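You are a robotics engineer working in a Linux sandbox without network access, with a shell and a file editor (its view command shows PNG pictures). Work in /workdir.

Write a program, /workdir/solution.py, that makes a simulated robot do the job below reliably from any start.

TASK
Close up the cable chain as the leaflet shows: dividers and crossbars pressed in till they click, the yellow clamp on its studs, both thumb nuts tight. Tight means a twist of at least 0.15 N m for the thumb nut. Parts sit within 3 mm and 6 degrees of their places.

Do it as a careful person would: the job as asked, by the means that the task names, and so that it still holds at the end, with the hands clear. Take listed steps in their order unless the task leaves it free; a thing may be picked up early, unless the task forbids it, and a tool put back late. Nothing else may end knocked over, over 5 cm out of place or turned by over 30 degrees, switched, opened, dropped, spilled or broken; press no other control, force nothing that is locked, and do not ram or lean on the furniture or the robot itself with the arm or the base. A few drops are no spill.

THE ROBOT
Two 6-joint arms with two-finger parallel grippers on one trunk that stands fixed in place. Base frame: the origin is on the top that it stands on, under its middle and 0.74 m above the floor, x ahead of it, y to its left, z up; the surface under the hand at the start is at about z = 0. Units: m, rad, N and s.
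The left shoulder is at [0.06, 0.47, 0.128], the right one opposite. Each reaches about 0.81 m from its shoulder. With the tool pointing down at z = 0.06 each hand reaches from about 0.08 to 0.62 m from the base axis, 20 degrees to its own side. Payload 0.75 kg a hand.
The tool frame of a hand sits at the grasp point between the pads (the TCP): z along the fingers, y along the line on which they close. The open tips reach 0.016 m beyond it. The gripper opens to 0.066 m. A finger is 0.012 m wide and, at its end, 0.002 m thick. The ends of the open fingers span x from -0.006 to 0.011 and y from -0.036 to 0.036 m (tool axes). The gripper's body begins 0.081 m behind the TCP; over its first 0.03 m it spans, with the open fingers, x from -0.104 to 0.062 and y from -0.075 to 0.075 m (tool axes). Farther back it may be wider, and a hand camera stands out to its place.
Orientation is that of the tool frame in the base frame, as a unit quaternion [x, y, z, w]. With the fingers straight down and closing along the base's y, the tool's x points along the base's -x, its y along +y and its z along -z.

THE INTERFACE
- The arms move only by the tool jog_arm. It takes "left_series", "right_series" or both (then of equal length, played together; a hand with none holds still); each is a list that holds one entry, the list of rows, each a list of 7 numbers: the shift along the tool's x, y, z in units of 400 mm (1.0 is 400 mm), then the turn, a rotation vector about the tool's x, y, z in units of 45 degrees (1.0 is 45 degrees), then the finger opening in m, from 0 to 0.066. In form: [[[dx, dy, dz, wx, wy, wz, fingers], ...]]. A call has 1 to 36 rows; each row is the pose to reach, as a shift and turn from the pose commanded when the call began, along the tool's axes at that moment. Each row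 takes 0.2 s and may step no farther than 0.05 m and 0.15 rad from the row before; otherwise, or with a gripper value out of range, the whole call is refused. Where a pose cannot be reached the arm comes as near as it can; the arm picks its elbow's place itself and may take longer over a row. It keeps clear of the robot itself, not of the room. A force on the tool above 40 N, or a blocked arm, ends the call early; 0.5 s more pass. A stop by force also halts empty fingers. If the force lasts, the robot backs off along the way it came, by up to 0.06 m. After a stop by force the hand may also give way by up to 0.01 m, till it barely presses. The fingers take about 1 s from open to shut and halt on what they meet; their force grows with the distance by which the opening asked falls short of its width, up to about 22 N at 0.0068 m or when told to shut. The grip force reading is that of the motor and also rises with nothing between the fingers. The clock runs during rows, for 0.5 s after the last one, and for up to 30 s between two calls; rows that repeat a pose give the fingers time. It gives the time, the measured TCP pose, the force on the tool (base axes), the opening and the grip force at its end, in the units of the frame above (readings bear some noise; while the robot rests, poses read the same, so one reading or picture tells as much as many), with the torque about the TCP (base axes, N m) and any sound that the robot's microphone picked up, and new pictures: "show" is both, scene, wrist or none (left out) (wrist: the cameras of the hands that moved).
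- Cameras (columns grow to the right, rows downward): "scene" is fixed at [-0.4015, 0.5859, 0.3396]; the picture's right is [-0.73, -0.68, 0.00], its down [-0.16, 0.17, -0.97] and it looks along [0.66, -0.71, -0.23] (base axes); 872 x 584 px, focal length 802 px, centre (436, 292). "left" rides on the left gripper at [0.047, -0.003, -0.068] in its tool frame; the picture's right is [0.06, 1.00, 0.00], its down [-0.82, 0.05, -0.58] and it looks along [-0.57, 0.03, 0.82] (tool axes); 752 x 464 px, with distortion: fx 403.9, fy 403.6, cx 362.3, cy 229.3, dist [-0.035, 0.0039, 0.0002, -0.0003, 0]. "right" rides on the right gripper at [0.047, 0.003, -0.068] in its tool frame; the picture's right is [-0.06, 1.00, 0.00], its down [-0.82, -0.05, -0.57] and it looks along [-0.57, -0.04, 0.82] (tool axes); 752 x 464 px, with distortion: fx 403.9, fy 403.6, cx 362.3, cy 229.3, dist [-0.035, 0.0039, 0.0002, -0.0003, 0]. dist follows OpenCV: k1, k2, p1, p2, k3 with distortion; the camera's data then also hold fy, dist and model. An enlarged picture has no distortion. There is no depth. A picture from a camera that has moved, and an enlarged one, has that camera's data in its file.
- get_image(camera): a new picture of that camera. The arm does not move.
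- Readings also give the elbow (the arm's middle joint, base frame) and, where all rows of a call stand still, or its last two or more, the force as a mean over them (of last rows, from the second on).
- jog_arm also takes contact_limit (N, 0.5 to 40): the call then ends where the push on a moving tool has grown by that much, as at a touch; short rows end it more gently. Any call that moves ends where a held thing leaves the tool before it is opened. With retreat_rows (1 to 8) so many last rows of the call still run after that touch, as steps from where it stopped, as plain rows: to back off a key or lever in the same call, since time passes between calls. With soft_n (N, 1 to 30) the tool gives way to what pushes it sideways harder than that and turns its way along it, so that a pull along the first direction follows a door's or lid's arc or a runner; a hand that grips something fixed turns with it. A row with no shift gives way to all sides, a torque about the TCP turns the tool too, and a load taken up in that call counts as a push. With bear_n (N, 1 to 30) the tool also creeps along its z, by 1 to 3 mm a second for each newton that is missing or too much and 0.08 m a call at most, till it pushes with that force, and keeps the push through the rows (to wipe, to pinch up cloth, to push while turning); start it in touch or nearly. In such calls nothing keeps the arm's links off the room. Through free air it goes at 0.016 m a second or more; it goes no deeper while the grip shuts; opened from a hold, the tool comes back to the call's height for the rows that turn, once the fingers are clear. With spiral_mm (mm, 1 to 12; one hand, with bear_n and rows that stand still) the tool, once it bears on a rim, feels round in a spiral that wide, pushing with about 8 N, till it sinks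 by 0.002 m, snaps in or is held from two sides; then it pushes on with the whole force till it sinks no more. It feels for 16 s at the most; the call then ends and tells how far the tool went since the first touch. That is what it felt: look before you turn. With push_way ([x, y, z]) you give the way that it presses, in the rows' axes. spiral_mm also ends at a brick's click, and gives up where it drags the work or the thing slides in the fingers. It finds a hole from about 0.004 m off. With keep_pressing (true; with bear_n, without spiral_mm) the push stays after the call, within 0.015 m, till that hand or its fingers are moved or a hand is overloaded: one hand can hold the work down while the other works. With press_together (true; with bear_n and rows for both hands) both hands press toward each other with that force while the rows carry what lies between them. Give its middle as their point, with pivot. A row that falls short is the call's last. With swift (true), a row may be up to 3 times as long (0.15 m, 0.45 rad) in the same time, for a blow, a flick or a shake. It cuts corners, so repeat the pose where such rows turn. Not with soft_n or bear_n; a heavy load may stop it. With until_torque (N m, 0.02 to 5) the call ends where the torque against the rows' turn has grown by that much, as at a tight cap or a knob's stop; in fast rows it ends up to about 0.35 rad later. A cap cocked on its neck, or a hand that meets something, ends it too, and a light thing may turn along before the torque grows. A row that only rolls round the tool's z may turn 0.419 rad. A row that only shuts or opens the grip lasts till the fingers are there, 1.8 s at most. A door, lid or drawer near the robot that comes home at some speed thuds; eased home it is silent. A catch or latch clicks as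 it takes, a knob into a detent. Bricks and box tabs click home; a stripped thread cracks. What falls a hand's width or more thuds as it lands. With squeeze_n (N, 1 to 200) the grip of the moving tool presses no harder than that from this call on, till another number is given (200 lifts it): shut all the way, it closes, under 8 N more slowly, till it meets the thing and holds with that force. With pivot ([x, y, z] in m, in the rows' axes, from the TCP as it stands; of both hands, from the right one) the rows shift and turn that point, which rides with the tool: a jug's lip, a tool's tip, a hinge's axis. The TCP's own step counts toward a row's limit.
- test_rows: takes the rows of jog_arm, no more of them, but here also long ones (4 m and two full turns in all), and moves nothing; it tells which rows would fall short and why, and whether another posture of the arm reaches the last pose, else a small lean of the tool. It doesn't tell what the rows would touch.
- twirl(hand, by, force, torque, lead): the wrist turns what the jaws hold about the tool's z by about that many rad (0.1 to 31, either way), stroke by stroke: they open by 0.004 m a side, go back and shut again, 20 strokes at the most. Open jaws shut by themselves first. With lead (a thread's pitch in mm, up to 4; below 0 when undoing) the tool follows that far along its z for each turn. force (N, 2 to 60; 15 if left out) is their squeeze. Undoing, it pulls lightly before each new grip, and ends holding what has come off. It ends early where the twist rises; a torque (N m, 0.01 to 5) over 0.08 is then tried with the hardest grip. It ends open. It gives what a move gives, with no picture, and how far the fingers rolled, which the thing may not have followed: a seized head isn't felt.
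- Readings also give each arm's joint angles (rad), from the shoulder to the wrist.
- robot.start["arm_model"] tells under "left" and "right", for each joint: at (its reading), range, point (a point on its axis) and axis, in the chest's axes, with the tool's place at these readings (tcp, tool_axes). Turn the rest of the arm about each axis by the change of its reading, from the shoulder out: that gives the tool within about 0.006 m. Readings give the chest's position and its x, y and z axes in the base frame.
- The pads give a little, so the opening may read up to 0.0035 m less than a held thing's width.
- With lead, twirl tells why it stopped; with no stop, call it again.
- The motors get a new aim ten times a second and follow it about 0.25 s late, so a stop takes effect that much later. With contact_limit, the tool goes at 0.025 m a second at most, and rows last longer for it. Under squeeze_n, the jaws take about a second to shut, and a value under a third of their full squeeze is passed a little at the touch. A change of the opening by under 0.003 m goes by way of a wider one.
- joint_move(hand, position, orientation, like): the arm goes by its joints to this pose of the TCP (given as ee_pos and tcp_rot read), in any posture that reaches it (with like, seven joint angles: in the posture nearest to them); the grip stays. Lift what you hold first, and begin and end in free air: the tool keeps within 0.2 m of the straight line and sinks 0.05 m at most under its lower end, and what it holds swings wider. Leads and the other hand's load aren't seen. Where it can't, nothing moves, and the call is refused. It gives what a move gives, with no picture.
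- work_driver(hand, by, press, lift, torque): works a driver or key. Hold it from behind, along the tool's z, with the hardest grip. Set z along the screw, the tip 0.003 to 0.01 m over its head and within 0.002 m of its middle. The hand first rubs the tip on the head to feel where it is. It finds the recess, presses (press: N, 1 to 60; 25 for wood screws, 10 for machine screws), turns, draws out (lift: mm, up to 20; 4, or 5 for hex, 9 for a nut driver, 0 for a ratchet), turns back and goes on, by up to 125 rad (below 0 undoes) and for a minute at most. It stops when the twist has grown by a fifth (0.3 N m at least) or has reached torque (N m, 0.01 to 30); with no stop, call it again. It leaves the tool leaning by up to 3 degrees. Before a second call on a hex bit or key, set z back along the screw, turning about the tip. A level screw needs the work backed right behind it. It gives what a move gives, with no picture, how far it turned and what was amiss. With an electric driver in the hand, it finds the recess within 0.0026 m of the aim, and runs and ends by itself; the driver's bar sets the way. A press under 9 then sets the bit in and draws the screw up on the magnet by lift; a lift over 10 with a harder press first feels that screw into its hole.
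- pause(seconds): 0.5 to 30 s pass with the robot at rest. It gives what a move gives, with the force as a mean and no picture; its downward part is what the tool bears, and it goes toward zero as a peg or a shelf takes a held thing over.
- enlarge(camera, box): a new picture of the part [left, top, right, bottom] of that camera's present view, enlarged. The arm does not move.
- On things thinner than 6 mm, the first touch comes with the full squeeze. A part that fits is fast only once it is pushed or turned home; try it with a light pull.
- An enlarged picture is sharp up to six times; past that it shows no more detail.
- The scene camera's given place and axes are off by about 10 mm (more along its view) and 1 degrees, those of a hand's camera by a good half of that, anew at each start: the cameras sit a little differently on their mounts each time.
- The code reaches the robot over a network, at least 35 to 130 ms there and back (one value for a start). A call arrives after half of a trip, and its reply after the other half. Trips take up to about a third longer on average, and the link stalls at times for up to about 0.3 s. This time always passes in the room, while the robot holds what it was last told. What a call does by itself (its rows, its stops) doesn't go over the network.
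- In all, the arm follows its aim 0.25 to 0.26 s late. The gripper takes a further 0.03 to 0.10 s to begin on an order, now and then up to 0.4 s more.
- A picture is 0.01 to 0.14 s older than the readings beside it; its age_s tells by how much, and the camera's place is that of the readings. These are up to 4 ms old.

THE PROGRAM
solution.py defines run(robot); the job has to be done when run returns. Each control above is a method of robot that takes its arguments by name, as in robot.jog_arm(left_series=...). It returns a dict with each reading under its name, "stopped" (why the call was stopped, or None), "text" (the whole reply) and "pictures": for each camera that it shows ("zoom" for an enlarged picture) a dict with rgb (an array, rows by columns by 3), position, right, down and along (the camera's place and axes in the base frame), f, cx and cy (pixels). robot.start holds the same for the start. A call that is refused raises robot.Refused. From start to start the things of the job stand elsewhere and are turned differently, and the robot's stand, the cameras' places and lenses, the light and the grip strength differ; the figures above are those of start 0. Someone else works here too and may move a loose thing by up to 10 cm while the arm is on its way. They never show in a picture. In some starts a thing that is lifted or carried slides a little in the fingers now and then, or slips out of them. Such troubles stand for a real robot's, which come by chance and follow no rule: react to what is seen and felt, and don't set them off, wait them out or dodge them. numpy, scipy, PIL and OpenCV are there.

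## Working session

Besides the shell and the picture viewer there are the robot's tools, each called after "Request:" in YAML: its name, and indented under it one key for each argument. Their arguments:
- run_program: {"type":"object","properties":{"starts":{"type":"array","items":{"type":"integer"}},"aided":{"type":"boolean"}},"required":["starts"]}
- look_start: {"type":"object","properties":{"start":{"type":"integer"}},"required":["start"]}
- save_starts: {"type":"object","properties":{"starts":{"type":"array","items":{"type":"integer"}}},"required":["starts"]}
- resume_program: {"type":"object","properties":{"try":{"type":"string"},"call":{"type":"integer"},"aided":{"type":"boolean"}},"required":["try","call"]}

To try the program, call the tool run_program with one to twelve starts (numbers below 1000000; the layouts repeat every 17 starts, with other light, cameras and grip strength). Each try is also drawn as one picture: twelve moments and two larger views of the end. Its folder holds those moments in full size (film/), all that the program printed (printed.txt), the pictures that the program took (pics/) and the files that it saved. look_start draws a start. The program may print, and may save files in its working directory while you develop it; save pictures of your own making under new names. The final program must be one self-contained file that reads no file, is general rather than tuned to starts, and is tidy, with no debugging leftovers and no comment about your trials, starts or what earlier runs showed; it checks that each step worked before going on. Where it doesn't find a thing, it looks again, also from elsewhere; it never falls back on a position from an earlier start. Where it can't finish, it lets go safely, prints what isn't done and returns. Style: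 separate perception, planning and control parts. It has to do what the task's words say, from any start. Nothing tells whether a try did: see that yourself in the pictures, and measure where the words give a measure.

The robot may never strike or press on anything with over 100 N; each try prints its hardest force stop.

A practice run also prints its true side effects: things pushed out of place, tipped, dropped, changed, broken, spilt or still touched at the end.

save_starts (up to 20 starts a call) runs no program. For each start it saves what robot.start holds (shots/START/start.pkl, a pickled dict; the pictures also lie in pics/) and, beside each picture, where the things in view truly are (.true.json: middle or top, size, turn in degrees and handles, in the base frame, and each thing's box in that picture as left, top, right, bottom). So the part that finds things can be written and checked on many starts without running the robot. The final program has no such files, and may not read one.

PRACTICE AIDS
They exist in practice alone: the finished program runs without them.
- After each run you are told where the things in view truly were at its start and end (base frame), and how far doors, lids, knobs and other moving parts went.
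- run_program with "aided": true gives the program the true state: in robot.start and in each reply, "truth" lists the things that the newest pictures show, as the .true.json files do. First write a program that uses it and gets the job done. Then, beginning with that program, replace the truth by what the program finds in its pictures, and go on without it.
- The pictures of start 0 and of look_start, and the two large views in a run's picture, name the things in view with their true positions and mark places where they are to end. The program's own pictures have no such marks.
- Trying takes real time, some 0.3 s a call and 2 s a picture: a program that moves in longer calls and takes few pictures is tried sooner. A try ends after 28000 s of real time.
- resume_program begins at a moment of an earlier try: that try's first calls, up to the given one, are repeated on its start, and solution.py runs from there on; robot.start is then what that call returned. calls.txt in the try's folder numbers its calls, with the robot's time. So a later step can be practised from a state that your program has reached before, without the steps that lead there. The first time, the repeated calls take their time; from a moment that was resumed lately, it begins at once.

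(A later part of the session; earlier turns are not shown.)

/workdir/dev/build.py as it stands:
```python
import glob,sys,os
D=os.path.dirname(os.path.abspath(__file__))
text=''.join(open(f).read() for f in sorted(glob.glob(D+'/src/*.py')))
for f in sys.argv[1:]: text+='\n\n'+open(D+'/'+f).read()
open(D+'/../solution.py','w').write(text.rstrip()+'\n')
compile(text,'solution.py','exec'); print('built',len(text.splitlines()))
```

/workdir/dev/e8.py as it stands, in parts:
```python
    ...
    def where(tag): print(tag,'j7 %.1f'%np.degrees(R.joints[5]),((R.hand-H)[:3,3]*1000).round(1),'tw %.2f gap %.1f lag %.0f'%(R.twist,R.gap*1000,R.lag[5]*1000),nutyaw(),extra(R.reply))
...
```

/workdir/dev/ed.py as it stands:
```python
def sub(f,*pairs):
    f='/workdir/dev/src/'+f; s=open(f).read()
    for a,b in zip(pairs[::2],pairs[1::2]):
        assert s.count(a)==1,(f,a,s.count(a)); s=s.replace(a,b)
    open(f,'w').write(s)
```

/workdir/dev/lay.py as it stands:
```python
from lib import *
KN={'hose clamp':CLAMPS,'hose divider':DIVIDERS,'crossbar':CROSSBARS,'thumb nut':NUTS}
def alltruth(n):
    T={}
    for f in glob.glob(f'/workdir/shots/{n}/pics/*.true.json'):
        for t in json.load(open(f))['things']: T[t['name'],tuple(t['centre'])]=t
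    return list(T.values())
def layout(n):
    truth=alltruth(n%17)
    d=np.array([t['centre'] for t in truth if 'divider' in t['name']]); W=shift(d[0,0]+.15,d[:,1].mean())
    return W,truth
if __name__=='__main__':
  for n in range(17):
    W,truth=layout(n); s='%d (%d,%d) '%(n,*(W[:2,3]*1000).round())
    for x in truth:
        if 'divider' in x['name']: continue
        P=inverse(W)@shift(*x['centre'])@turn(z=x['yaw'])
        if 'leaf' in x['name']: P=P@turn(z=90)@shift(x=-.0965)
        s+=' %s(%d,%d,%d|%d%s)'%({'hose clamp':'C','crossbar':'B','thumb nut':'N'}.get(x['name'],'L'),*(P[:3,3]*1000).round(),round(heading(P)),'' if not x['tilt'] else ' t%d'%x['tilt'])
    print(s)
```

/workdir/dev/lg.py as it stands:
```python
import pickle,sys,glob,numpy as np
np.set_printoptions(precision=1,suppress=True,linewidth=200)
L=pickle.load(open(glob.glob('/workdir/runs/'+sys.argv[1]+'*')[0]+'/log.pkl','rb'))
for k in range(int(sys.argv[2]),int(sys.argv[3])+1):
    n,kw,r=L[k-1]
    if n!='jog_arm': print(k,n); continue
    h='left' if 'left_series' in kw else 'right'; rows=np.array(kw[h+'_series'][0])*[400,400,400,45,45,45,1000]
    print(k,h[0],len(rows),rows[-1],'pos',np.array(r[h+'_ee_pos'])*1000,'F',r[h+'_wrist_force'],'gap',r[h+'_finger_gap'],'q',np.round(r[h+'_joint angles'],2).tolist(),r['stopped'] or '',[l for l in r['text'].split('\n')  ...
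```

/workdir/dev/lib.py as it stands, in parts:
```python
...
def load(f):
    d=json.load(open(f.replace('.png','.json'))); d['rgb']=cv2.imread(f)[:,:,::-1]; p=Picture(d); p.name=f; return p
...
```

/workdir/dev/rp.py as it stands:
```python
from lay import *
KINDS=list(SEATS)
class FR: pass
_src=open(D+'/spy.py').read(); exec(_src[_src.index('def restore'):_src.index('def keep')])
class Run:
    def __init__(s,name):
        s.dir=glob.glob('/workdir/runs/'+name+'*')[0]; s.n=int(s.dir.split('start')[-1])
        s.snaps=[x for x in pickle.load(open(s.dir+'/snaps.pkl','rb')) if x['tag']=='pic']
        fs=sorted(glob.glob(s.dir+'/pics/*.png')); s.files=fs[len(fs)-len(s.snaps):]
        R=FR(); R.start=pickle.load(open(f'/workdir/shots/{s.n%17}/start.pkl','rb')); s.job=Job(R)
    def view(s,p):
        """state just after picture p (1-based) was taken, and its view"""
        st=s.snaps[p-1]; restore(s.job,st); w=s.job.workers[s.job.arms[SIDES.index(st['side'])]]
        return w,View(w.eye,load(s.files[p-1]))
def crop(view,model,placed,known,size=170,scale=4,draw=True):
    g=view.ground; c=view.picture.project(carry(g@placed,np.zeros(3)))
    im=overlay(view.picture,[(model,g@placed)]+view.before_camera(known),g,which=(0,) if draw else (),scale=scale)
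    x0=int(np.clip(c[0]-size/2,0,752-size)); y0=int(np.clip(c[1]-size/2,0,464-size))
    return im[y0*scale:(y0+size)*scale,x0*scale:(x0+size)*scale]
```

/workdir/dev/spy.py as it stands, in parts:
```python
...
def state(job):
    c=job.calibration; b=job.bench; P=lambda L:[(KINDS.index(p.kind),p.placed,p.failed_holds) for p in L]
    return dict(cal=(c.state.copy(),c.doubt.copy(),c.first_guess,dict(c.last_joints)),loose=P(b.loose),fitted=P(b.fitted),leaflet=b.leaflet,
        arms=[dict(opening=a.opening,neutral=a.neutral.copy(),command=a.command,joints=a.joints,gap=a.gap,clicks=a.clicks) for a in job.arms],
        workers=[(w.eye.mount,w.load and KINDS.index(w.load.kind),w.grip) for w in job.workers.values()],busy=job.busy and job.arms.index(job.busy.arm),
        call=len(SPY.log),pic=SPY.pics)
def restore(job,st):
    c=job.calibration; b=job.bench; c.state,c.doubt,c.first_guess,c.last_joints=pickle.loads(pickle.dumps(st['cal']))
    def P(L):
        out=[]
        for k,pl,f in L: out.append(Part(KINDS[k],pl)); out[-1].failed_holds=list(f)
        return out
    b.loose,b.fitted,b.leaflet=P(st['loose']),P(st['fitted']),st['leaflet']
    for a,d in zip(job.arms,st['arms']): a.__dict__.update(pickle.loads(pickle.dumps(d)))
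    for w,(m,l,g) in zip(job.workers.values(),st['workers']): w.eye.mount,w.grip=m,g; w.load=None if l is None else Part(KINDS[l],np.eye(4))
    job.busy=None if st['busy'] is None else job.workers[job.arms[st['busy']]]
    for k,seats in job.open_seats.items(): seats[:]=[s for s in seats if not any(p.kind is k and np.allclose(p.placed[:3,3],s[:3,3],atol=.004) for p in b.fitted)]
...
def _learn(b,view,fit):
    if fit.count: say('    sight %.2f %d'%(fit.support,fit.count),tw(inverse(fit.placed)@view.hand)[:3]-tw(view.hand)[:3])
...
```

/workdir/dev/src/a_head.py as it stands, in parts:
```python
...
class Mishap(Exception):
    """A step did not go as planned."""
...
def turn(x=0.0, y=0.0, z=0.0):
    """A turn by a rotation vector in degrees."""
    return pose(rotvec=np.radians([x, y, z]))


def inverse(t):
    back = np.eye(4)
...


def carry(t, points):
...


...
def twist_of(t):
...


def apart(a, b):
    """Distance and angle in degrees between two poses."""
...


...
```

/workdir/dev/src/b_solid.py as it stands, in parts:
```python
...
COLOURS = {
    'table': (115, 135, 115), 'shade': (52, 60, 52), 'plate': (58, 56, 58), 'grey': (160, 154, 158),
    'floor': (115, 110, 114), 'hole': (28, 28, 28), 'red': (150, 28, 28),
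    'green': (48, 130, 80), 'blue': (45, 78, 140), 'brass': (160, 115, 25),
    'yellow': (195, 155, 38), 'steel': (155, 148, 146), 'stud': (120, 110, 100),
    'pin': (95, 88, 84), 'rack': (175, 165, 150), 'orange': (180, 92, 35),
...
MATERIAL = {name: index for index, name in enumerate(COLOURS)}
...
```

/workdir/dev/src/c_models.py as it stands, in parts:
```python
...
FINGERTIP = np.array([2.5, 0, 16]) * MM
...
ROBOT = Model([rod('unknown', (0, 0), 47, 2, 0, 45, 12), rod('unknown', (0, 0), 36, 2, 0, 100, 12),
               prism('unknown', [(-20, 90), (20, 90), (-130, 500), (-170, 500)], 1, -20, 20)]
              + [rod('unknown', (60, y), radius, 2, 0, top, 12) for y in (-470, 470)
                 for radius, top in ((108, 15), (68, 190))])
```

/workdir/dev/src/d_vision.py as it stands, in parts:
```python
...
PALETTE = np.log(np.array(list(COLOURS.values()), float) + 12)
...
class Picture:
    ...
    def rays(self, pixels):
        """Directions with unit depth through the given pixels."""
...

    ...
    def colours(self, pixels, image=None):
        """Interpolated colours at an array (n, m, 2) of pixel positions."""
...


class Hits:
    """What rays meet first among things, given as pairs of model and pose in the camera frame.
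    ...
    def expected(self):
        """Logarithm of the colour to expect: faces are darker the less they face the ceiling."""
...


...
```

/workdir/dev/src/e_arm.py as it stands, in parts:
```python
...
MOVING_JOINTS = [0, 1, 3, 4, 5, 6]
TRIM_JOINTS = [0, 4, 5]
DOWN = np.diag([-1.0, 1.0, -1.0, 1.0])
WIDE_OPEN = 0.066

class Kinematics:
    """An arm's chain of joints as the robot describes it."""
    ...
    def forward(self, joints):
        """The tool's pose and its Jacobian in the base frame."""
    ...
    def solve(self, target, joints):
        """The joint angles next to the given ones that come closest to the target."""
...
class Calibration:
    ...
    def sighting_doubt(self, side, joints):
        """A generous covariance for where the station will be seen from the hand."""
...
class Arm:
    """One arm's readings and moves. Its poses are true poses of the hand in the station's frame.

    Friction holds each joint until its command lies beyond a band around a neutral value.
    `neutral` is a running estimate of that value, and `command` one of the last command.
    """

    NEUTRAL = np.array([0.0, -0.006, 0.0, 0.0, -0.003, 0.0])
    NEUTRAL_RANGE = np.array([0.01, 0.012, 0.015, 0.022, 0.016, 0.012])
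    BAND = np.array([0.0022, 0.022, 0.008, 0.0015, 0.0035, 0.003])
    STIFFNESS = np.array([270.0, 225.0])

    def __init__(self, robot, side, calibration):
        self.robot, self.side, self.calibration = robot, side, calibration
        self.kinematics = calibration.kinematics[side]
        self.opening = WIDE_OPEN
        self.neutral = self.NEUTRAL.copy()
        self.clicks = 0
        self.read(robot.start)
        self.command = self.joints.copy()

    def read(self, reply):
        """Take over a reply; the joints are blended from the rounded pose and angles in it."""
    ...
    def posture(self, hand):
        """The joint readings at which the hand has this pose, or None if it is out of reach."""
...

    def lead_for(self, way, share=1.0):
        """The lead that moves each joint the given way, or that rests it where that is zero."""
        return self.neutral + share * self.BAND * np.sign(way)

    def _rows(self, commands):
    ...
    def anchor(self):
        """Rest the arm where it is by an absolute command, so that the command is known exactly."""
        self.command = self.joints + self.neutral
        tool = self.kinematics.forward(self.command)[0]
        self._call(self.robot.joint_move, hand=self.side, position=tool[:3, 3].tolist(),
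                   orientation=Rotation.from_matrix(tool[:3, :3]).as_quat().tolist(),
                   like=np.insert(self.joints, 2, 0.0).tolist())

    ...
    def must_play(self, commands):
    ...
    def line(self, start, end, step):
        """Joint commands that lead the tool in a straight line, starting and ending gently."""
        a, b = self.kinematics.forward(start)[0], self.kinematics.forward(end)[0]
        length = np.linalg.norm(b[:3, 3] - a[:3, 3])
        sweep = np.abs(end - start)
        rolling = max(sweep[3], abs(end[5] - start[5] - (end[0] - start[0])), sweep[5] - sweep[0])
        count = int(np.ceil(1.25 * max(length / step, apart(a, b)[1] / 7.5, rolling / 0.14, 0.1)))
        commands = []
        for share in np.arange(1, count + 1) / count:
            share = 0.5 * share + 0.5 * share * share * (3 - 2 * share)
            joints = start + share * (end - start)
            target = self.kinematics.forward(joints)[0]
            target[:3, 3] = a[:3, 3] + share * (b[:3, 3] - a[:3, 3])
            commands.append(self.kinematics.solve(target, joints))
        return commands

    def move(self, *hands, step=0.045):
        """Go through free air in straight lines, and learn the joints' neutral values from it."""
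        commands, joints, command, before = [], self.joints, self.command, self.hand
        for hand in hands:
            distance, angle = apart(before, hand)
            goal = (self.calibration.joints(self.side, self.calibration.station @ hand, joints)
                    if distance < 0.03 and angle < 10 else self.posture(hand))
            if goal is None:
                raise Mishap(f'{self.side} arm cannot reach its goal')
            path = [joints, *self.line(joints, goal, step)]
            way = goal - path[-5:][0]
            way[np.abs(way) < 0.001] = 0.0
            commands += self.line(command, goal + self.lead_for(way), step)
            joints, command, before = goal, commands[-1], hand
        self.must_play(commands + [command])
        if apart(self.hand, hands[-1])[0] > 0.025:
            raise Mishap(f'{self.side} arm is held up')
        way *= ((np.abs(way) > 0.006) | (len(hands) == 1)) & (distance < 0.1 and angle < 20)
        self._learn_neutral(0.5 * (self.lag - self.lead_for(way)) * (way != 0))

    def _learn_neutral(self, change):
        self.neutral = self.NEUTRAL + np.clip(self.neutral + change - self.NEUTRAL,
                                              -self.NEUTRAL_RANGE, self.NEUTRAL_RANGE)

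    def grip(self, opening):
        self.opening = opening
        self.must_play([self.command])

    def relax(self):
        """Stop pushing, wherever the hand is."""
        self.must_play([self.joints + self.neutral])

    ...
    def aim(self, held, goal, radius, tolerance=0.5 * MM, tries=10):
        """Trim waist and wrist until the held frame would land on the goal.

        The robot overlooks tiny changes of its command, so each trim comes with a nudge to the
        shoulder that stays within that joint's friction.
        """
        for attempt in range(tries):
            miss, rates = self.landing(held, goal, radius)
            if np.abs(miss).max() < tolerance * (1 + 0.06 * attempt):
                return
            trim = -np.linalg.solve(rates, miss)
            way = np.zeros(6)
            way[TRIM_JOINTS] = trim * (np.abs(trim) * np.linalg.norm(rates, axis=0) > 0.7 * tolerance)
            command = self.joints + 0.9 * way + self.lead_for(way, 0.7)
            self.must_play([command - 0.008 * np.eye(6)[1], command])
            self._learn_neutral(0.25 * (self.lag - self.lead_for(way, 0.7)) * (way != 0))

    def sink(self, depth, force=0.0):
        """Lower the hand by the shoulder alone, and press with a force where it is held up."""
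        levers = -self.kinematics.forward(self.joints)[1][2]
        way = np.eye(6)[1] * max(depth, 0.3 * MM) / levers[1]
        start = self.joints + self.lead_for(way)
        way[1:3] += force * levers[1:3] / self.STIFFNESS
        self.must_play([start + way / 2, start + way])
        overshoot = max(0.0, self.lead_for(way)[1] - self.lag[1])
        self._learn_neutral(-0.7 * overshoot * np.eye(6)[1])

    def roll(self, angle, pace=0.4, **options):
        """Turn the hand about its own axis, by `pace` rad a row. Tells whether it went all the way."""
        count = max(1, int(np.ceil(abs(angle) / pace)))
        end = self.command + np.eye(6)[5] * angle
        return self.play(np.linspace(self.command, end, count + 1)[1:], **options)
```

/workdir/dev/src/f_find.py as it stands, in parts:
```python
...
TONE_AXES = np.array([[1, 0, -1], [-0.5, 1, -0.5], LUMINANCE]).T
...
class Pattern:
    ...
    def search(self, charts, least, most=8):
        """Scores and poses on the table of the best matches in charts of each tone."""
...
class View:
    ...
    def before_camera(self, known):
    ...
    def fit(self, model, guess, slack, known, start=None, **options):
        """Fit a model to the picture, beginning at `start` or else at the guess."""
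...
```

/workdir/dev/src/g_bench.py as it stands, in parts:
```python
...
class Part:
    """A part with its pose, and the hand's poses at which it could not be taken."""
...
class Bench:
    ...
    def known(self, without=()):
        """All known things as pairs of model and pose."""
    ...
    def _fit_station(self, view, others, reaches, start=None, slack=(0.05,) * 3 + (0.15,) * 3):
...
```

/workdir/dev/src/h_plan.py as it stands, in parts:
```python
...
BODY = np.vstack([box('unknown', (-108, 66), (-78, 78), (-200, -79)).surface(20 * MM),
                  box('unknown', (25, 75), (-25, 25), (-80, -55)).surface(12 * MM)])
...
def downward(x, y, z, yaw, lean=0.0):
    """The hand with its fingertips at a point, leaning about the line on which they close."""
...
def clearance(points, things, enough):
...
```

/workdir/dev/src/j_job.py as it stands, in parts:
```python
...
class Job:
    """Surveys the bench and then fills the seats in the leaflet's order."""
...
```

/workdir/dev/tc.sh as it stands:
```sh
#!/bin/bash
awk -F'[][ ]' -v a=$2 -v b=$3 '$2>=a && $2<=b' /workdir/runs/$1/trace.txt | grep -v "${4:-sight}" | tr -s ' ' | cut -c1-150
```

View /tmp/m.png

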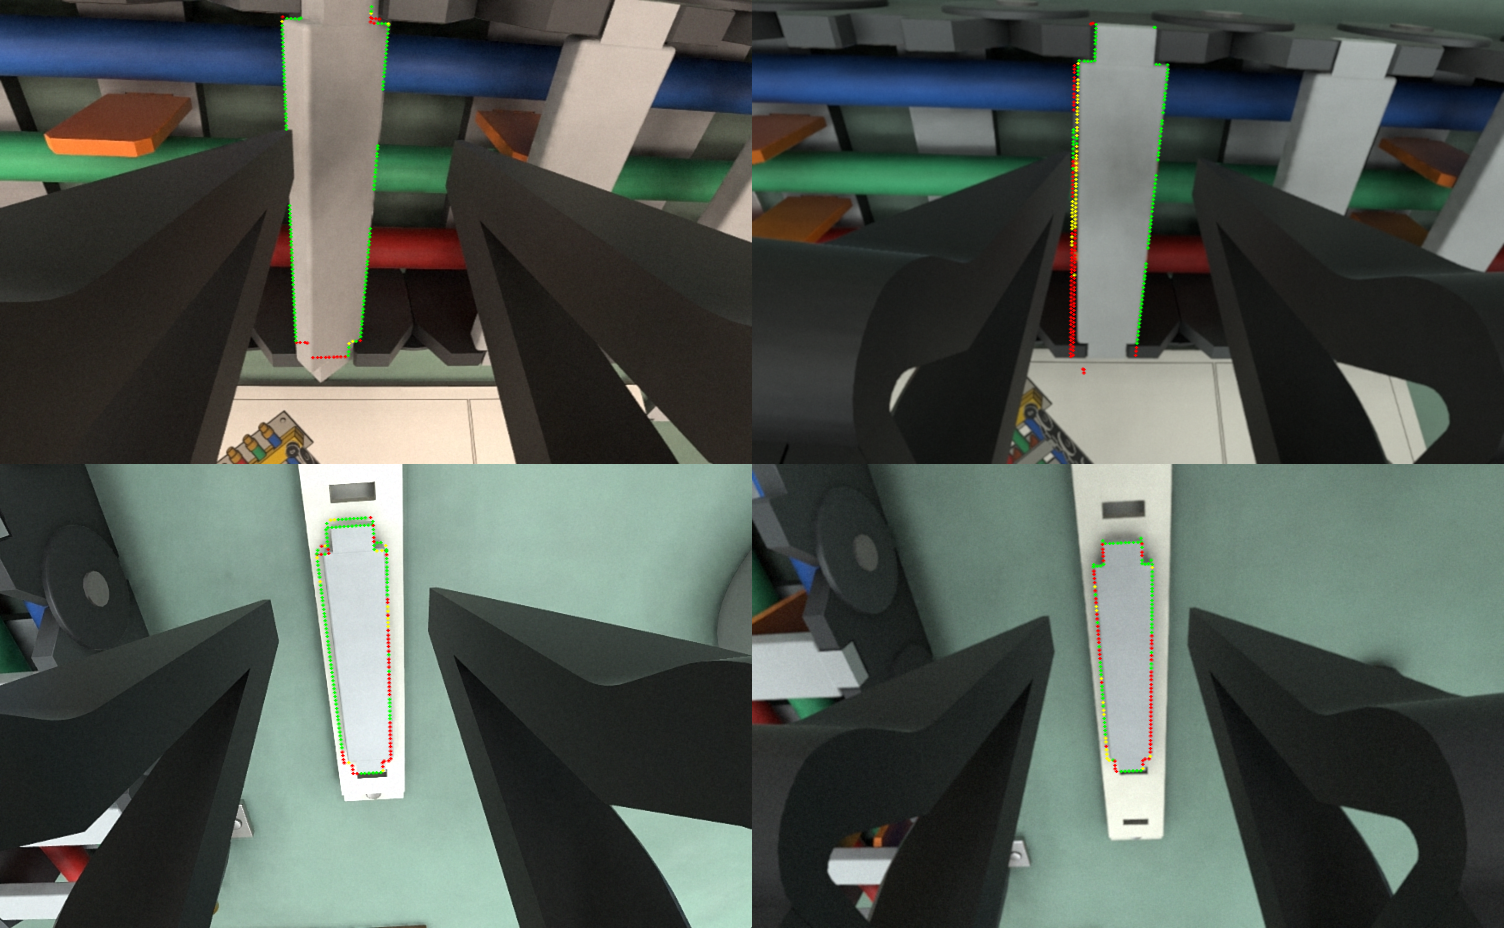

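```bash
cd /workdir/dev; cp -r src src_035; cat > /tmp/e.py <<'EOF'
from ed import sub
sub('e_arm.py',
'''    Friction holds each joint until its command lies beyond a band around a neutral value.
    `neutral` is a running estimate of that value, and `command` one of the last command.
    """

    NEUTRAL = np.array([0.0, -0.006, 0.0, 0.0, -0.003, 0.0])
    NEUTRAL_RANGE = np.array([0.01, 0.012, 0.015, 0.022, 0.016, 0.012])
    BAND = np.array([0.0022, 0.022, 0.008, 0.0015, 0.0035, 0.003])
    STIFFNESS = np.array([270.0, 225.0])
''','''    Friction holds each joint until its command leads it by more than a band around a neutral
    value; at the shoulder both grow with the hand's reach. `bias` is a running correction to the
    neutral values, and `command` an estimate of the last command.
    """

    NEUTRAL = np.array([0.0, 0.0037, -0.006, 0.0, -0.0006, 0.0])
    BAND = np.array([0.0024, 0.0057, 0.007, 0.002, 0.0033, 0.003])
    NEUTRAL_BY_REACH, BAND_BY_REACH = -0.058 * SHOULDER, 0.029 * SHOULDER
    BIAS_RANGE = np.array([0.01, 0.008, 0.012, 0.02, 0.016, 0.012])
    STIFFNESS = np.array([270.0, 225.0])
''',
"TRIM_JOINTS = [0, 4, 5]\n","TRIM_JOINTS = [0, 4, 5]\nSHOULDER, WRIST_ROLL = np.eye(6)[[1, 5]]\n",
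"        self.neutral = self.NEUTRAL.copy()\n","        self.bias = np.zeros(6)\n",
'''    def lead_for(self, way, share=1.0):
        """The lead that moves each joint the given way, or that rests it where that is zero."""
        return self.neutral + share * self.BAND * np.sign(way)
''','''    def levers(self, joints):
        """How far the hand sinks with each joint's turn."""
        return -self.kinematics.forward(joints)[1][2]

    def lead_for(self, way=0.0, share=1.0, joints=None):
        """The lead that moves each joint the given way, or that rests it where that is zero."""
        reach = self.levers(self.joints if joints is None else joints)[1]
        return (self.NEUTRAL + self.NEUTRAL_BY_REACH * reach + self.bias
                + share * np.sign(way) * (self.BAND + self.BAND_BY_REACH * reach))

    def _learn_bias(self, change):
        self.bias = np.clip(self.bias + change, -self.BIAS_RANGE, self.BIAS_RANGE)
''',
"        self.command = self.joints + self.neutral\n        tool","        self.command = self.joints + self.lead_for()\n        tool",
'''        """Joint commands that lead the tool in a straight line, starting and ending gently."""''',
'''        """Postures that lead the tool in a straight line, starting and ending gently."""''',
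'''        commands = []
        for share in np.arange(1, count + 1) / count:''','''        postures = []
        for share in np.arange(1, count + 1) / count:''',
'''            commands.append(self.kinematics.solve(target, joints))
        return commands
''','''            postures.append(self.kinematics.solve(target, joints))
        return postures
''')
s=open('/workdir/dev/src/e_arm.py').read()
a=s.index('    def move(self, *hands'); b=s.index('    def grip(self')
s=s[:a]+'''    def move(self, *hands, step=0.045):
        """Go through free air in straight lines, with the lead that each joint's friction asks for."""
        path, before = [self.joints], self.hand
        for hand in hands:
            distance, angle = apart(before, hand)
            goal = (self.calibration.joints(self.side, self.calibration.station @ hand, path[-1])
                    if distance < 0.03 and angle < 10 else self.posture(hand))
            if goal is None:
                raise Mishap(f'{self.side} arm cannot reach its goal')
            path += self.line(path[-1], goal, step)
            before = hand
        commands, way, held = [], np.zeros(6), self.joints
        for joints in path[1:]:
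            moves = np.abs(joints - held) > 0.001
            way, held = np.where(moves, joints - held, way), np.where(moves, joints, held)
            commands.append(joints + self.lead_for(way, joints=joints))
        self.must_play(commands + commands[-1:])
        if apart(self.hand, hands[-1])[0] > 0.025:
            raise Mishap(f'{self.side} arm is held up')
        steady = (path[-1] - path[-4:][0]) * np.sign(way) > 0.01
        self._learn_bias(0.35 * (self.lag - self.lead_for(way)) * steady)

'''+s[b:]
open('/workdir/dev/src/e_arm.py','w').write(s)
sub('e_arm.py',
"self.must_play([self.joints + self.neutral])","self.must_play([self.joints + self.lead_for()])",
"command - 0.008 * np.eye(6)[1], command]","command - 0.008 * SHOULDER, command]",
"self._learn_neutral(0.25","self._learn_bias(0.25",
'''        levers = -self.kinematics.forward(self.joints)[1][2]
        way = np.eye(6)[1] * max''','''        levers = self.levers(self.joints)
        way = SHOULDER * max''',
"self._learn_neutral(-0.7 * overshoot * np.eye(6)[1])","self._learn_bias(-0.5 * overshoot * SHOULDER)",
"self.command + np.eye(6)[5] * angle","self.command + WRIST_ROLL * angle")
EOF
python3 /tmp/e.py 2>&1 || (cp /tmp/e.py ./_e.py; python3 _e.py; rm _e.py); sed -i 's/neutral=a.neutral.copy()/bias=a.bias.copy()/' spy.py; grep -n "neutral\|eye(6)\[" src/*.py; python3 lg.py 035_start169 264 268 | cut -c1-600; ./tc.sh 035_start169 262 281
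```

```text
Traceback (most recent call last):
  File "/tmp/e.py", line 1, in <module>
    from ed import sub
ModuleNotFoundError: No module named 'ed'
src/e_arm.py:8:SHOULDER, WRIST_ROLL = np.eye(6)[[1, 5]]
src/e_arm.py:132:    Friction holds each joint until its command leads it by more than a band around a neutral
src/e_arm.py:134:    neutral values, and `command` an estimate of the last command.
src/i_skill.py:189:            arm.must_play([arm.command + 0.08 * np.eye(6)[5]] * 4)
264 get_image
265 l 4 [-19.7  -0.4  44.3  -3.   -1.3   0.   33.8] pos [207.6 404.3  44.8] F [1.7, -2.0, 6.2] gap 0.0338 q [0.8, -0.3, 0.0, 2.61, -0.35, 1.08, -0.59]  []
266 get_image
267 l 3 [-6.1 -2.3 16.6  1.7  0.2  0.6 33.8] pos [207.5 404.3  44.4] F [2.4, -2.0, 5.8] gap 0.0336 q [0.8, -0.3, 0.0, 2.61, -0.35, 1.08, -0.59]  []
268 joint_move
[262 364s p65] fit crossbar 0.76 272 at [ 0. -90. 50.5] change [ 0. -0. 0.5 -0.3 -1.3 -0.2]
[262 364s p65] ===== crossbar [ 0. -150. 50.]
[262 364s p65] approach left cost 5.8 margin 6 final True part [-109.4 333. 6.4] yaw -90>180 lean 20
[264 371s p66] fit crossbar 0.98 273 at [-107.6 333.4 11.3] change [ 1.7 0.4 4.9 -0.7 -3. -0.1]
[266 372s p67] fit crossbar 0.95 322 at [-108. 332.9 11.4] change [-0.4 -0.5 0.1 0.2 1.7 -0.1]
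[267 373s p67] ! left hand out of reach, approached as far as the arm can: row 1 (row 1: the arm would meet the robot's body; short by 0.009 m and 0.0
[268 374s p67] MISHAP left arm fell short of its goal
[268 374s p67] RECOVER
[271 377s p67] ===== crossbar [ 0. -150. 50.]
[271 377s p67] approach left cost 9.3 margin 6 final True part [-108. 332.9 11.4] yaw -90>180 lean 20
[273 383s p68] fit crossbar 1.00 257 at [-107.7 333.4 10.9] change [ 0.3 0.5 -0.5 -0.9 0.3 0.1]
[275 384s p69] fit crossbar 0.97 335 at [-107.9 333.2 11.4] change [-0.2 -0.3 0.5 0.7 -0.7 -0.1]
[276 385s p69] ! left hand out of reach, approached as far as the arm can: row 1 (row 1: the arm would meet the robot's body; short by 0.004 m and 0.0
[277 386s p69] MISHAP left arm fell short of its goal
[277 386s p69] RECOVER
[280 389s p69] ===== crossbar [ 0. -150. 50.]
[280 389s p69] MISHAP no crossbar can be taken
[280 389s p69] RECOVER
```

```bash
cd /workdir/dev; sed -i 's/0.08 \* np.eye(6)\[5\]/0.08 * WRIST_ROLL/' src/i_skill.py; cat > e11.py <<'EOF'
def go(robot):
    job=Job(robot); arm=job.arms[0]; arm.anchor(); arm.move(downward(.25,.3,.12,-45,0))
    rng=np.random.default_rng(1); out=[]
    for k in range(700):
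        r=rng.uniform(.11,.22); a=np.radians(rng.uniform(-100,10)); z=rng.choice([.004,.012,.06,.1]); yaw=rng.uniform(-180,180); lean=rng.choice([0,0,-10,10,-20,20,-35,35])
        hand=downward(.06+r*np.cos(a),.47+r*np.sin(a),z,yaw,lean); q=arm.posture(hand)
        if q is None: continue
        T0=arm.kinematics.forward(arm.command)[0]; rows=[]
        for c in (arm.command+(q-arm.command)*s for s in (.33,.66,1)):
            t=twist_of(inverse(T0)@arm.kinematics.forward(c)[0]); rows.append([*(t[:3]/.4).tolist(),*(t[3:]/(np.pi/4)).tolist(),.034])
        try: rep=robot._r.test_rows(left_series=[rows])
        except robot.Refused as e: print('refused',e); continue
        out.append((hand,q,rep['text']))
        if len(out)<4: print(rep.keys(),rep['text'][:500])
    pickle.dump(out,open('tests.pkl','wb'))
EOF
python3 build.py spy.py e11.py
```

```text
built 2047
```

Request:
run_program:
  starts: [16]

```text
start 16: the program ran to its end; ended at 57 s after 655 calls; force stops 0; side effects: none; picture: runs/036_start16/film.png
truly, at the start (base frame, m): hose clamp middle [0.446, -0.299, 0.009], turned -160.0 degrees; hose divider middle [0.155, 0.185, 0.026], turned 0.0 degrees; hose divider middle [0.155, 0.141, 0.026], turned 0.0 degrees; hose divider middle [0.155, 0.097, 0.026], turned 0.0 degrees; hose divider middle [0.155, 0.053, 0.026], turned 0.0 degrees; hose divider middle [0.155, 0.009, 0.026], turned 0.0 degrees; hose divider middle [0.155, -0.035, 0.026], turned 0.0 degrees; crossbar middle [0.072, 0.318, 0.004], turned 24.0 degrees; crossbar middle [0.198, 0.408, 0.012], turned 0.0 degrees; crossbar middle [0.242, 0.403, 0.012], turned 1.0 degrees; crossbar middle [0.302, 0.408, 0.012], turned -1.0 degrees; crossbar middle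 [0.423, 0.367, 0.004], turned -13.0 degrees; thumb nut middle [0.37, -0.235, 0.008], turned 99.0 degrees; thumb nut middle [0.394, -0.027, 0.008], turned -125.0 degrees; cable chain leaflet middle [0.55, 0.009, 0.133], turned -89.0 degrees
truly, at the end (base frame, m): hose clamp middle [0.446, -0.299, 0.009], turned -160.0 degrees; hose divider middle [0.155, 0.185, 0.026], turned 0.0 degrees; hose divider middle [0.155, 0.141, 0.026], turned 0.0 degrees; hose divider middle [0.155, 0.097, 0.026], turned 0.0 degrees; hose divider middle [0.155, 0.053, 0.026], turned 0.0 degrees; hose divider middle [0.155, 0.009, 0.026], turned 0.0 degrees; hose divider middle [0.155, -0.035, 0.026], turned 0.0 degrees; crossbar middle [0.072, 0.318, 0.004], turned 24.0 degrees; crossbar middle [0.198, 0.408, 0.012], turned 0.0 degrees; crossbar middle [0.242, 0.403, 0.012], turned 1.0 degrees; crossbar middle [0.302, 0.408, 0.012], turned -1.0 degrees; crossbar middle [0.423, 0.367, 0.004], turned -13.0 degrees; thumb nut middle [0.37, -0.235, 0.008], turned 99.0 degrees; thumb nut middle [0.394, -0.027, 0.008], turned -125.0 degrees; cable chain leaflet middle [0.55, 0.009, 0.133], turned -89.0 degrees
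dict_keys(['stopped', 'text', 'left hand would fall short', 'pictures']) left hand would fall short: row 3 (row 3: the arm would meet the robot's body; short by 0.021 m and 1.414 rad; another posture of the arm reaches the last pose)
dict_keys(['stopped', 'text', 'every row is in reach', 'pictures']) every row is in reach
dict_keys(['stopped', 'text', 'left hand would fall short', 'pictures']) left hand would fall short: row 3 (row 3: the arm would meet the robot's body; short by 0.009 m and 0.017 rad; no clear posture reaches the last pose from here; it does with the tool turned by [-0.122, 0.227, -0.035] rad about the base axes)
calls 2 pics 0 cpu 7
```

```bash
cd /workdir/dev; cat > t33.py <<'EOF'
from lay import *
import re
T=pickle.load(open('/workdir/runs/036_start16/tests.pkl','rb'))
st=pickle.load(open('/workdir/shots/16/start.pkl','rb')); K=Kinematics(st['arm_model']['left'],st['chest position'])
print(K.limits.T, K.points, K.rest)
R=[]
for hand,q,text in T:
    bad='row 3:' in text and 'body' in text; other=('short' in text) and not bad
    if other: continue
    m=re.search(r'row 3: [^;]*; short by ([\d.]+) m',text)
    wrist=carry(hand,(0,0,-.15)); 
    R.append((bad,clearance(carry(hand,BODY),[(ROBOT,np.eye(4))],.08)*1000,q[1],q[2],q[4],np.hypot(*(wrist[:2]-(.06,.47)))*1000,hand[2,3]*1000,float(m.group(1))*1000 if m else 0,q[5],q[3]))
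R=np.array(R); print(len(R),R[:,0].mean()); pickle.dump(R,open('/tmp/R.pkl','wb'))
for name,col,edges in (('clear',1,np.arange(-40,81,10)),('elbow',3,np.arange(2.0,3.1,.1)),('wrist',5,np.arange(40,300,20))):
    print(name,' '.join('%.1f:%d/%d'%(a,R[m,0].sum(),m.sum()) for a,b in zip(edges,edges[1:]) if (m:=(R[:,col]>=a)&(R[:,col]<b+1e-9)).any()))
print(R[(R[:,0]>0)&(R[:,1]>0)][:40])
EOF
python3 t33.py
```

```text
[[-3.05 -1.82  0.03 -3.05 -1.83 -3.05]
 [ 3.05  1.22  3.11  3.05  2.2   3.05]] [[0.06 0.47 0.08]
 [0.06 0.47 0.13]
 [0.16 0.35 0.39]
 [0.28 0.19 0.42]
 [0.34 0.11 0.43]
 [0.34 0.11 0.33]] [0.91 0.34 1.1  0.   1.72 0.91]
620 0.3596774193548387
clear -40.0:31/39 -30.0:33/41 -20.0:41/54 -10.0:22/57 0.0:19/76 10.0:14/58 20.0:4/50 30.0:1/47 40.0:0/48 50.0:0/40 60.0:0/24 70.0:0/25
elbow 2.0:0/3 2.1:0/7 2.2:0/19 2.3:0/69 2.4:1/77 2.5:10/137 2.6:41/106 2.7:80/99 2.8:73/83 2.9:18/20
wrist 40.0:0/1 60.0:4/7 80.0:16/20 100.0:47/63 120.0:62/88 140.0:45/85 160.0:35/88 180.0:9/83 200.0:3/88 220.0:0/47 240.0:0/24 260.0:0/12
[[  1.    31.08  -0.24   2.67   0.85 179.44  19.89   6.    -2.12   0.46]
 [  1.     0.42  -0.6    2.65   1.09 147.13  76.19  13.     1.55  -0.2 ]
 [  1.     6.45  -0.18   2.61   0.99 187.69  18.18  23.     0.56   0.28]
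 [  1.    17.03  -0.18   2.48   1.44 201.28  71.67  16.    -0.2   -0.15]
 [  1.    12.15  -0.16   2.69   1.04 169.62  23.67  34.     0.6    0.61]
 [  1.     0.95  -0.21   2.64   0.97 179.55  18.18  31.    -0.62  -0.31]
 [  1.     7.94  -0.28   2.62   0.93 183.12  27.32   9.     0.72   0.16]
 [  1.     3.99  -0.34   2.7    0.79 167.88  20.    13.     1.05   0.  ]
 [  1.     2.22  -0.45   2.73   0.86 149.72  28.    26.    -1.35  -0.  ]
 [  1.    14.91  -0.36   2.71   0.79 164.65  20.    15.     1.81   0.  ]
 [  1.    14.53  -0.13   2.72   0.98 167.29  15.67  35.    -0.61  -0.66]
 [  1.     3.87  -0.24   2.52   1.35 195.12  74.54   5.    -2.58   0.41]
 [  1.     3.15  -0.44   2.74   0.87 149.01  27.32  29.    -1.31  -0.23]
 [  1.    22.01  -0.19   2.71   0.98 169.49  26.54  19.    -2.42   0.71]
 [  1.     3.17  -0.45   2.74   0.86 149.6   28.    27.     1.71   0.  ]
 [  1.     6.67  -0.07   2.59   1.13 192.09  23.67  15.    -0.46  -0.45]
 [  1.    18.54  -0.18   2.7    1.01 169.19  26.54  26.    -2.47   0.66]
 [  1.    19.34  -0.28   2.71   0.85 166.16  18.18  12.    -1.02  -0.46]
 [  1.    12.15  -0.37   2.71   0.8  162.7   20.    16.    -1.83  -0.  ]
 [  1.     9.74  -0.39   2.71   0.8  162.2   27.32  14.     1.63   0.24]
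 [  1.     6.13  -0.2    2.59   1.01 192.31  27.89  12.     2.49  -0.3 ]
 [  1.     7.88  -0.17   2.74   0.98 160.07  18.54  28.    -2.51   0.67]
 [  1.    11.49  -0.26   2.64   0.92 180.07  19.32   5.    -0.45  -0.11]
 [  1.     6.07  -0.32   2.68   0.79 174.33  20.    10.     0.98   0.  ]
 [  1.     2.    -0.42   2.72   0.85 156.39  28.    23.     1.92   0.  ]
 [  1.    19.58  -0.37   2.69   0.83 166.15  28.19  10.     1.67  -0.24]
 [  1.    23.24  -0.34   2.69   0.79 170.22  20.     3.     1.46   0.  ]
 [  1.    16.68  -0.38   2.7    0.85 163.07  27.32  20.     1.32   0.23]
 [  1.    17.88  -0.     2.55   1.12 206.04  15.67   3.    -0.42  -0.43]
 [  1.    17.95  -0.39   2.69   0.84 163.6   28.    11.    -1.71  -0.  ]
 [  1.     5.99  -0.45   2.73   0.86 150.03  28.    35.    -1.58  -0.  ]
 [  1.     3.44  -0.19   2.78   0.81 161.44  15.67  20.     0.82   0.92]
 [  1.     5.46  -0.24   2.66   0.95 175.89  19.89  28.     2.42  -0.35]
 [  1.    19.41  -0.23   2.75   0.88 165.37  26.54   8.    -2.28   0.84]
 [  1.    11.1   -0.38   2.72   0.8  159.79  20.    27.     1.35   0.  ]
 [  1.     0.91  -0.23   2.75   1.03 154.16  26.54  35.    -2.49   0.63]
 [  1.    22.14  -0.18   2.75   0.83 168.38  18.54  12.    -2.31   0.89]
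 [  1.    26.9   -0.01   2.51   1.22 208.71  23.67  11.     0.24   0.23]]
```

```bash
cd /workdir/dev; sed -i "s/a.__dict__.update(pickle.loads(pickle.dumps(d)))/a.__dict__.update(pickle.loads(pickle.dumps(d)))/" spy.py; cat > t34.py <<'EOF'
from rp import *
acc={}
for name in ('035_start154','035_start155','035_start160','035_start162','035_start165','035_start166','035_start156','035_start158'):
    R=Run(name)
    for p in range(13,72,4):
        w,v=R.view(p); B=R.job.bench
        u,vv=np.meshgrid(np.arange(2,752,5),np.arange(2,464,5)); px=np.stack([u,vv],-1)
        h=Hits(v.picture.rays(px.reshape(-1,2)),v.before_camera(B.known()),v.ground)
        seen=np.log(v.picture.colours(px.astype(float))+12).reshape(-1,3); res=seen-h.expected()
        M=h.material.reshape(u.shape).astype(np.uint8); inner=(cv2.erode(M,np.ones((3,3)))==cv2.dilate(M,np.ones((3,3)))).ravel()&(h.upward>.9)&(h.depth<.4)
        t=inner&(h.material==0)
        if t.sum()<500: continue
        base=np.median(res[t],0)
        for n,m in MATERIAL.items():
            k=inner&(h.material==m)
            if k.sum()>12: acc.setdefault(n,[]).append(np.median(res[k],0)-base)
for n,a in acc.items():
    a=np.array(a); m=np.median(a,0); print(n,len(a),COLOURS[n],'->',(np.exp(PALETTE[MATERIAL[n]]+m)-12).round(),'sd',(a@TONE_AXES).std(0),'tone',(PALETTE[MATERIAL[n]]+m-PALETTE[0])@TONE_AXES)
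EOF
python3 t34.py
```

```text
table 100 (115, 135, 115) -> [115. 135. 115.] sd [0. 0. 0.] tone [0. 0. 0.]
grey 39 (160, 154, 158) -> [171. 175. 167.] sd [0.05 0.01 0.09] tone [ 0.03 -0.11  0.32]
rack 65 (175, 165, 150) -> [202. 197. 173.] sd [0.05 0.01 0.16] tone [ 0.15 -0.1   0.42]
orange 43 (180, 92, 35) -> [172. 106.  50.] sd [0.42 0.04 0.21] tone [ 1.08 -0.05 -0.19]
unknown 98 (100, 100, 100) -> [32. 32. 28.] sd [0.05 0.02 0.25] tone [ 0.08 -0.1  -1.15]
shade 51 (52, 60, 52) -> [56. 64. 55.] sd [0.02 0.02 0.26] tone [ 0.02 -0.03 -0.64]
plate 57 (58, 56, 58) -> [66. 66. 62.] sd [0.01 0.01 0.19] tone [ 0.05 -0.12 -0.55]
floor 51 (115, 110, 114) -> [111. 111. 105.] sd [0.05 0.02 0.32] tone [ 0.05 -0.12 -0.1 ]
red 47 (150, 28, 28) -> [138.  44.  40.] sd [0.06 0.02 0.2 ] tone [ 1.06 -0.6  -0.56]
green 51 (48, 130, 80) -> [ 68. 151.  99.] sd [0.02 0.03 0.25] tone [-0.33  0.41 -0.17]
blue 48 (45, 78, 140) -> [ 58.  95. 153.] sd [0.04 0.02 0.26] tone [-0.85 -0.15 -0.22]
hole 11 (28, 28, 28) -> [108.  56.  36.] sd [0.57 0.05 0.27] tone [ 0.92 -0.26 -0.6 ]
brass 10 (160, 115, 25) -> [206. 168.  66.] sd [0.13 0.03 0.14] tone [1.03 0.17 0.09]
yellow 5 (195, 155, 38) -> [194. 185.  62.] sd [0.19 0.04 0.07] tone [1.02 0.32 0.08]
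nut 6 (58, 55, 55) -> [70. 70. 66.] sd [0.01 0.01 0.12] tone [ 0.04 -0.12 -0.5 ]
steel 11 (155, 148, 146) -> [114. 111. 100.] sd [0.06 0.02 0.26] tone [ 0.11 -0.11 -0.1 ]
stud 4 (120, 110, 100) -> [118. 118. 107.] sd [0.04 0.01 0.05] tone [ 0.08 -0.11 -0.05]
```

```bash
cd /workdir/dev; cat t21.py t17.py t18.py
```

```text
from rp import *
# benchmark: station sights, rack / seated dividers, held dividers
S=[];E=[];H=[]; t=time.time()
for name in ('032_start120','032_start121','032_start125'):
    R=Run(name); B=R.job.bench; last=None
    for p in range(13,45):
        w,v=R.view(p); oth=[(w.load.kind.model,v.hand@w.grip)] if w.load else []
        f=B._fit_station(v,oth,(12,5,3),slack=R.job.calibration.sighting_doubt(w.arm.side,v.joints)); S.append((f.support,f.count)); B.sight(v,oth)
        if w.load:
            if last is None: last=w.grip
            w.grip=last
            try:
                w.look=lambda: v; w.check_grip(); H.append(tw(inverse(last)@w.grip)[[0,2,4]])
            except Mishap: H.append([99]*3)
            continue
        last=None
        if not B.loose: continue
        tip=carry(v.hand,FINGERTIP); part=min(B.loose,key=lambda q:np.linalg.norm(q.placed[:3,3]-tip))
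        seat=min(RACK_SEATS+SEATS[DIVIDERS],key=lambda s:np.linalg.norm((s-part.placed)[:3,3]))
        if part.kind is not DIVIDERS or np.linalg.norm(tip[:2]-seat[:2,3])>.05: continue
        f=B.fit(v,part)
        if f is None: E.append([99]*6+[0]); continue
        e=min((tw(inverse(seat@t)@f.placed) for t in turns_of(DIVIDERS)),key=lambda e:abs(e[5])+abs(e[3])+abs(e[4])); E.append([*e,f.support])
S,E,H=map(np.array,(S,E,H)); q=lambda A:np.percentile(np.abs(A),[50,90,100],axis=0)
print('station support pct',np.percentile(S[:,0],[0,10,50,90]),'count',np.median(S[:,1]),'t %.0f'%(time.time()-t))
print('standing',len(E),'fail',(E[:,0]==99).sum(),'support',np.percentile(E[:,6],[0,10,50]),'\n',q(E[E[:,0]<99,:6]))
print('held',len(H),'fail',(H[:,0]==99).sum(),'\n',q(H[H[:,0]<99]))
if len(sys.argv)>1:
    print(H.round(1).T); print(E[(np.abs(E[:,:6])>[1,1,1.5,2,2,2]).any(1)].round(1))
from sv import *
KN={'hose clamp':CLAMPS,'hose divider':DIVIDERS,'crossbar':CROSSBARS,'thumb nut':NUTS}
def alltruth(n):
    T={}
    for f in glob.glob(f'/workdir/shots/{n}/pics/*.true.json'):
        for t in json.load(open(f))['things']: T[t['name'],tuple(t['centre'])]=t
    return list(T.values())
for run in RUNS[int(sys.argv[1])::int(sys.argv[2])]:
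    cal,arms,eyes,views,_=survey(run); truth=alltruth(int(run[-3:])%17)
    d=np.array([t['centre'] for t in truth if 'divider' in t['name']]); W=shift(d[0,0]+.15,d[:,1].mean())
    B=Bench(cal); t=time.time(); ok=[]
    for h in SIDES:
        vs=[v for v in views if v.eye is eyes[h]]
        ok+=[eyes[h].find_mount(vs[:4:3]),B.find_station(vs)]
    t1=time.time(); B.find_leaflet(views); t2=time.time()
    B.find_dividers(views[2::3]); B.discover(views,SEATS)
    print(run[-3:],all(ok),tw(inverse(W)@cal.station).round(1),'t %.1f %.1f %.1f'%(t1-t,t2-t1,time.time()-t2),[B.missing(k) for k in SEATS])
    used=[]; out=''
    for x in truth:
        P=inverse(W)@shift(*x['centre'])@turn(z=x['yaw'])
        if 'leaf' in x['name']:
            out+=' leaflet %s'%(None if B.leaflet is None else tw(inverse(P@turn(z=90)@shift(x=-.0965))@B.leaflet)[[0,1,5]].round(0)); continue
        c=[p for p in B.loose if p.kind is KN[x['name']] and np.linalg.norm((p.placed-P)[:3,3])<0.03]
        if not c: out+=' MISS %s %s'%(x['name'],(P[:3,3]*1000).round(0)); continue
        used.append(c[0]); e=(c[0].placed-P)[:3,3]*1000
        if np.abs(e).max()>4: out+=' %s%s'%(x['name'][:5],e.round(0))
    for p in B.loose:
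        if p not in used: out+=' EXTRA %s %s'%(p.kind.name,(p.placed[:3,3]*1000).round(0))
    print('    ',out)
from lay import *
class FR: pass
def setup(n):
    W,truth=layout(n); st=pickle.load(open(f'/workdir/shots/{n%17}/start.pkl','rb')); R=FR(); R.start=st
    cal=Calibration({h:Kinematics(st['arm_model'][h],st['chest position']) for h in SIDES}); cal.first_guess=W
    arms=[Arm(R,h,cal) for h in SIDES]; B=Bench(cal)
    for x in truth:
        P=inverse(W)@shift(*x['centre'])@turn(z=x['yaw'])
        if 'leaf' in x['name']: B.leaflet=P@turn(z=90)@shift(x=-.0965); B.leaflet[2,3]=0
        else: B.loose.append(Part(KN[x['name']],P))
    return B,arms,Planner(B,arms)
def lean(H): return round(np.degrees(np.arcsin(H[2,0])))
if __name__=='__main__':
  for n in map(int,sys.argv[1:]):
    B,arms,P=setup(n); s='%d '%n; t=time.time()
    for kind,seats in SEATS.items():
        s+='\n   '+kind.name[:4]
        for seat in seats:
            for _ in range(3):
                parts=[p for p in B.loose if p.kind is kind]
                plan=P.delivery(parts,seat) if parts else None
                if not plan: s+=' NONE'; break
                H=plan.goal@inverse(plan.grip)
                s+=' %s%s[%.1f l%d m%d %d>%d]'%(plan.arm.side[0],'' if plan.final else '~',plan.cost,lean(H),round(plan.margin*1000),heading(plan.grasp@DOWN),heading(H@DOWN))
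                plan.part.placed=plan.goal
                if plan.final: B.loose.remove(plan.part); B.fitted.append(plan.part); break
            if kind is NUTS:
                a,h,st=P.strokes(seat[:3,3]+[0,0,.002]); s+=' (%s %d %d)'%(a.side[0],heading(h@DOWN),np.degrees(st))
    print(s,'t %.1f'%(time.time()-t))
```

```bash
cd /workdir/dev; cat > t35.py <<'EOF'
from rp import *
if len(sys.argv)>1:
    COLOURS.update(table=(120,133,121),shade=(58,63,58),plate=(69,65,66),grey=(178,171,175),floor=(116,109,111),hole=(32,31,31),red=(146,40,40),green=(68,147,102),blue=(58,92,159),brass=(200,155,60),yellow=(202,178,60),steel=(140,131,127),stud=(123,116,112),pin=(100,94,91),rack=(210,196,183),orange=(182,103,50),nut=(72,68,69),bore=(80,62,16),finger=(31,29,28))
    PALETTE[:]=np.log(np.array(list(COLOURS.values()),float)+12)
S=[];K={}
for name in ('035_start154','035_start155','035_start160','035_start162','035_start165','035_start166'):
    R=Run(name); B=R.job.bench
    for p in range(14,min(len(R.snaps),92),2):
        w,v=R.view(p); oth=[(w.load.kind.model,v.hand@w.grip)] if w.load else []
        f=B._fit_station(v,oth,(12,5,3),slack=R.job.calibration.sighting_doubt(w.arm.side,v.joints)); 
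        if f.count>100: S.append((f.support,f.count))
        B._learn(v,f)
        if not B.loose and not w.load: continue
        part=Part(w.load.kind,v.hand@w.grip) if w.load else min(B.loose,key=lambda q:np.linalg.norm(q.placed[:3,3]-carry(v.hand,FINGERTIP)))
        if np.linalg.norm(part.placed[:3,3]-carry(v.hand,FINGERTIP))>.12: continue
        f=B.fit(v,part,reaches=(16,6,3)); K.setdefault((part.kind.name,bool(w.load)),[]).append((f.support,f.count) if f else (0,0))
S=np.array(S); print('station',len(S),np.percentile(S[:,0],[0,10,50,90]),np.median(S[:,1]))
for k,a in sorted(K.items()): a=np.array(a); print(k,len(a),np.percentile(a[:,0],[0,10,50,90]),np.median(a[:,1]))
EOF
(python3 t35.py > /tmp/o1 &  python3 t35.py 1 > /tmp/o2; wait); cat /tmp/o1 /tmp/o2
```

```text
station 197 [0.49 0.64 0.77 0.84] 523.0
('clamp', False) 5 [0.86 0.91 1.   1.  ] 378.0
('clamp', True) 4 [0.84 0.84 0.86 0.94] 328.0
('crossbar', False) 63 [0.   0.57 0.88 0.97] 253.0
('crossbar', True) 33 [0.   0.63 0.9  0.96] 276.0
('divider', False) 54 [0.56 0.73 0.85 0.99] 86.0
('divider', True) 36 [0.61 0.78 0.87 0.94] 95.5
('thumb nut', False) 13 [0.78 0.82 0.94 1.  ] 140.0
('thumb nut', True) 6 [0.52 0.66 0.81 0.89] 141.5
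station 197 [0.52 0.67 0.79 0.85] 550.0
('clamp', False) 5 [0.93 0.96 1.   1.  ] 378.0
('clamp', True) 4 [0.87 0.88 0.89 0.96] 347.5
('crossbar', False) 63 [0.   0.53 0.87 0.98] 255.0
('crossbar', True) 33 [0.   0.63 0.89 0.96] 279.0
('divider', False) 54 [0.6  0.74 0.87 1.  ] 86.5
('divider', True) 36 [0.71 0.81 0.9  0.96] 100.0
('thumb nut', False) 13 [0.78 0.82 0.94 1.  ] 140.0
('thumb nut', True) 6 [0.59 0.7  0.81 0.9 ] 146.5
```

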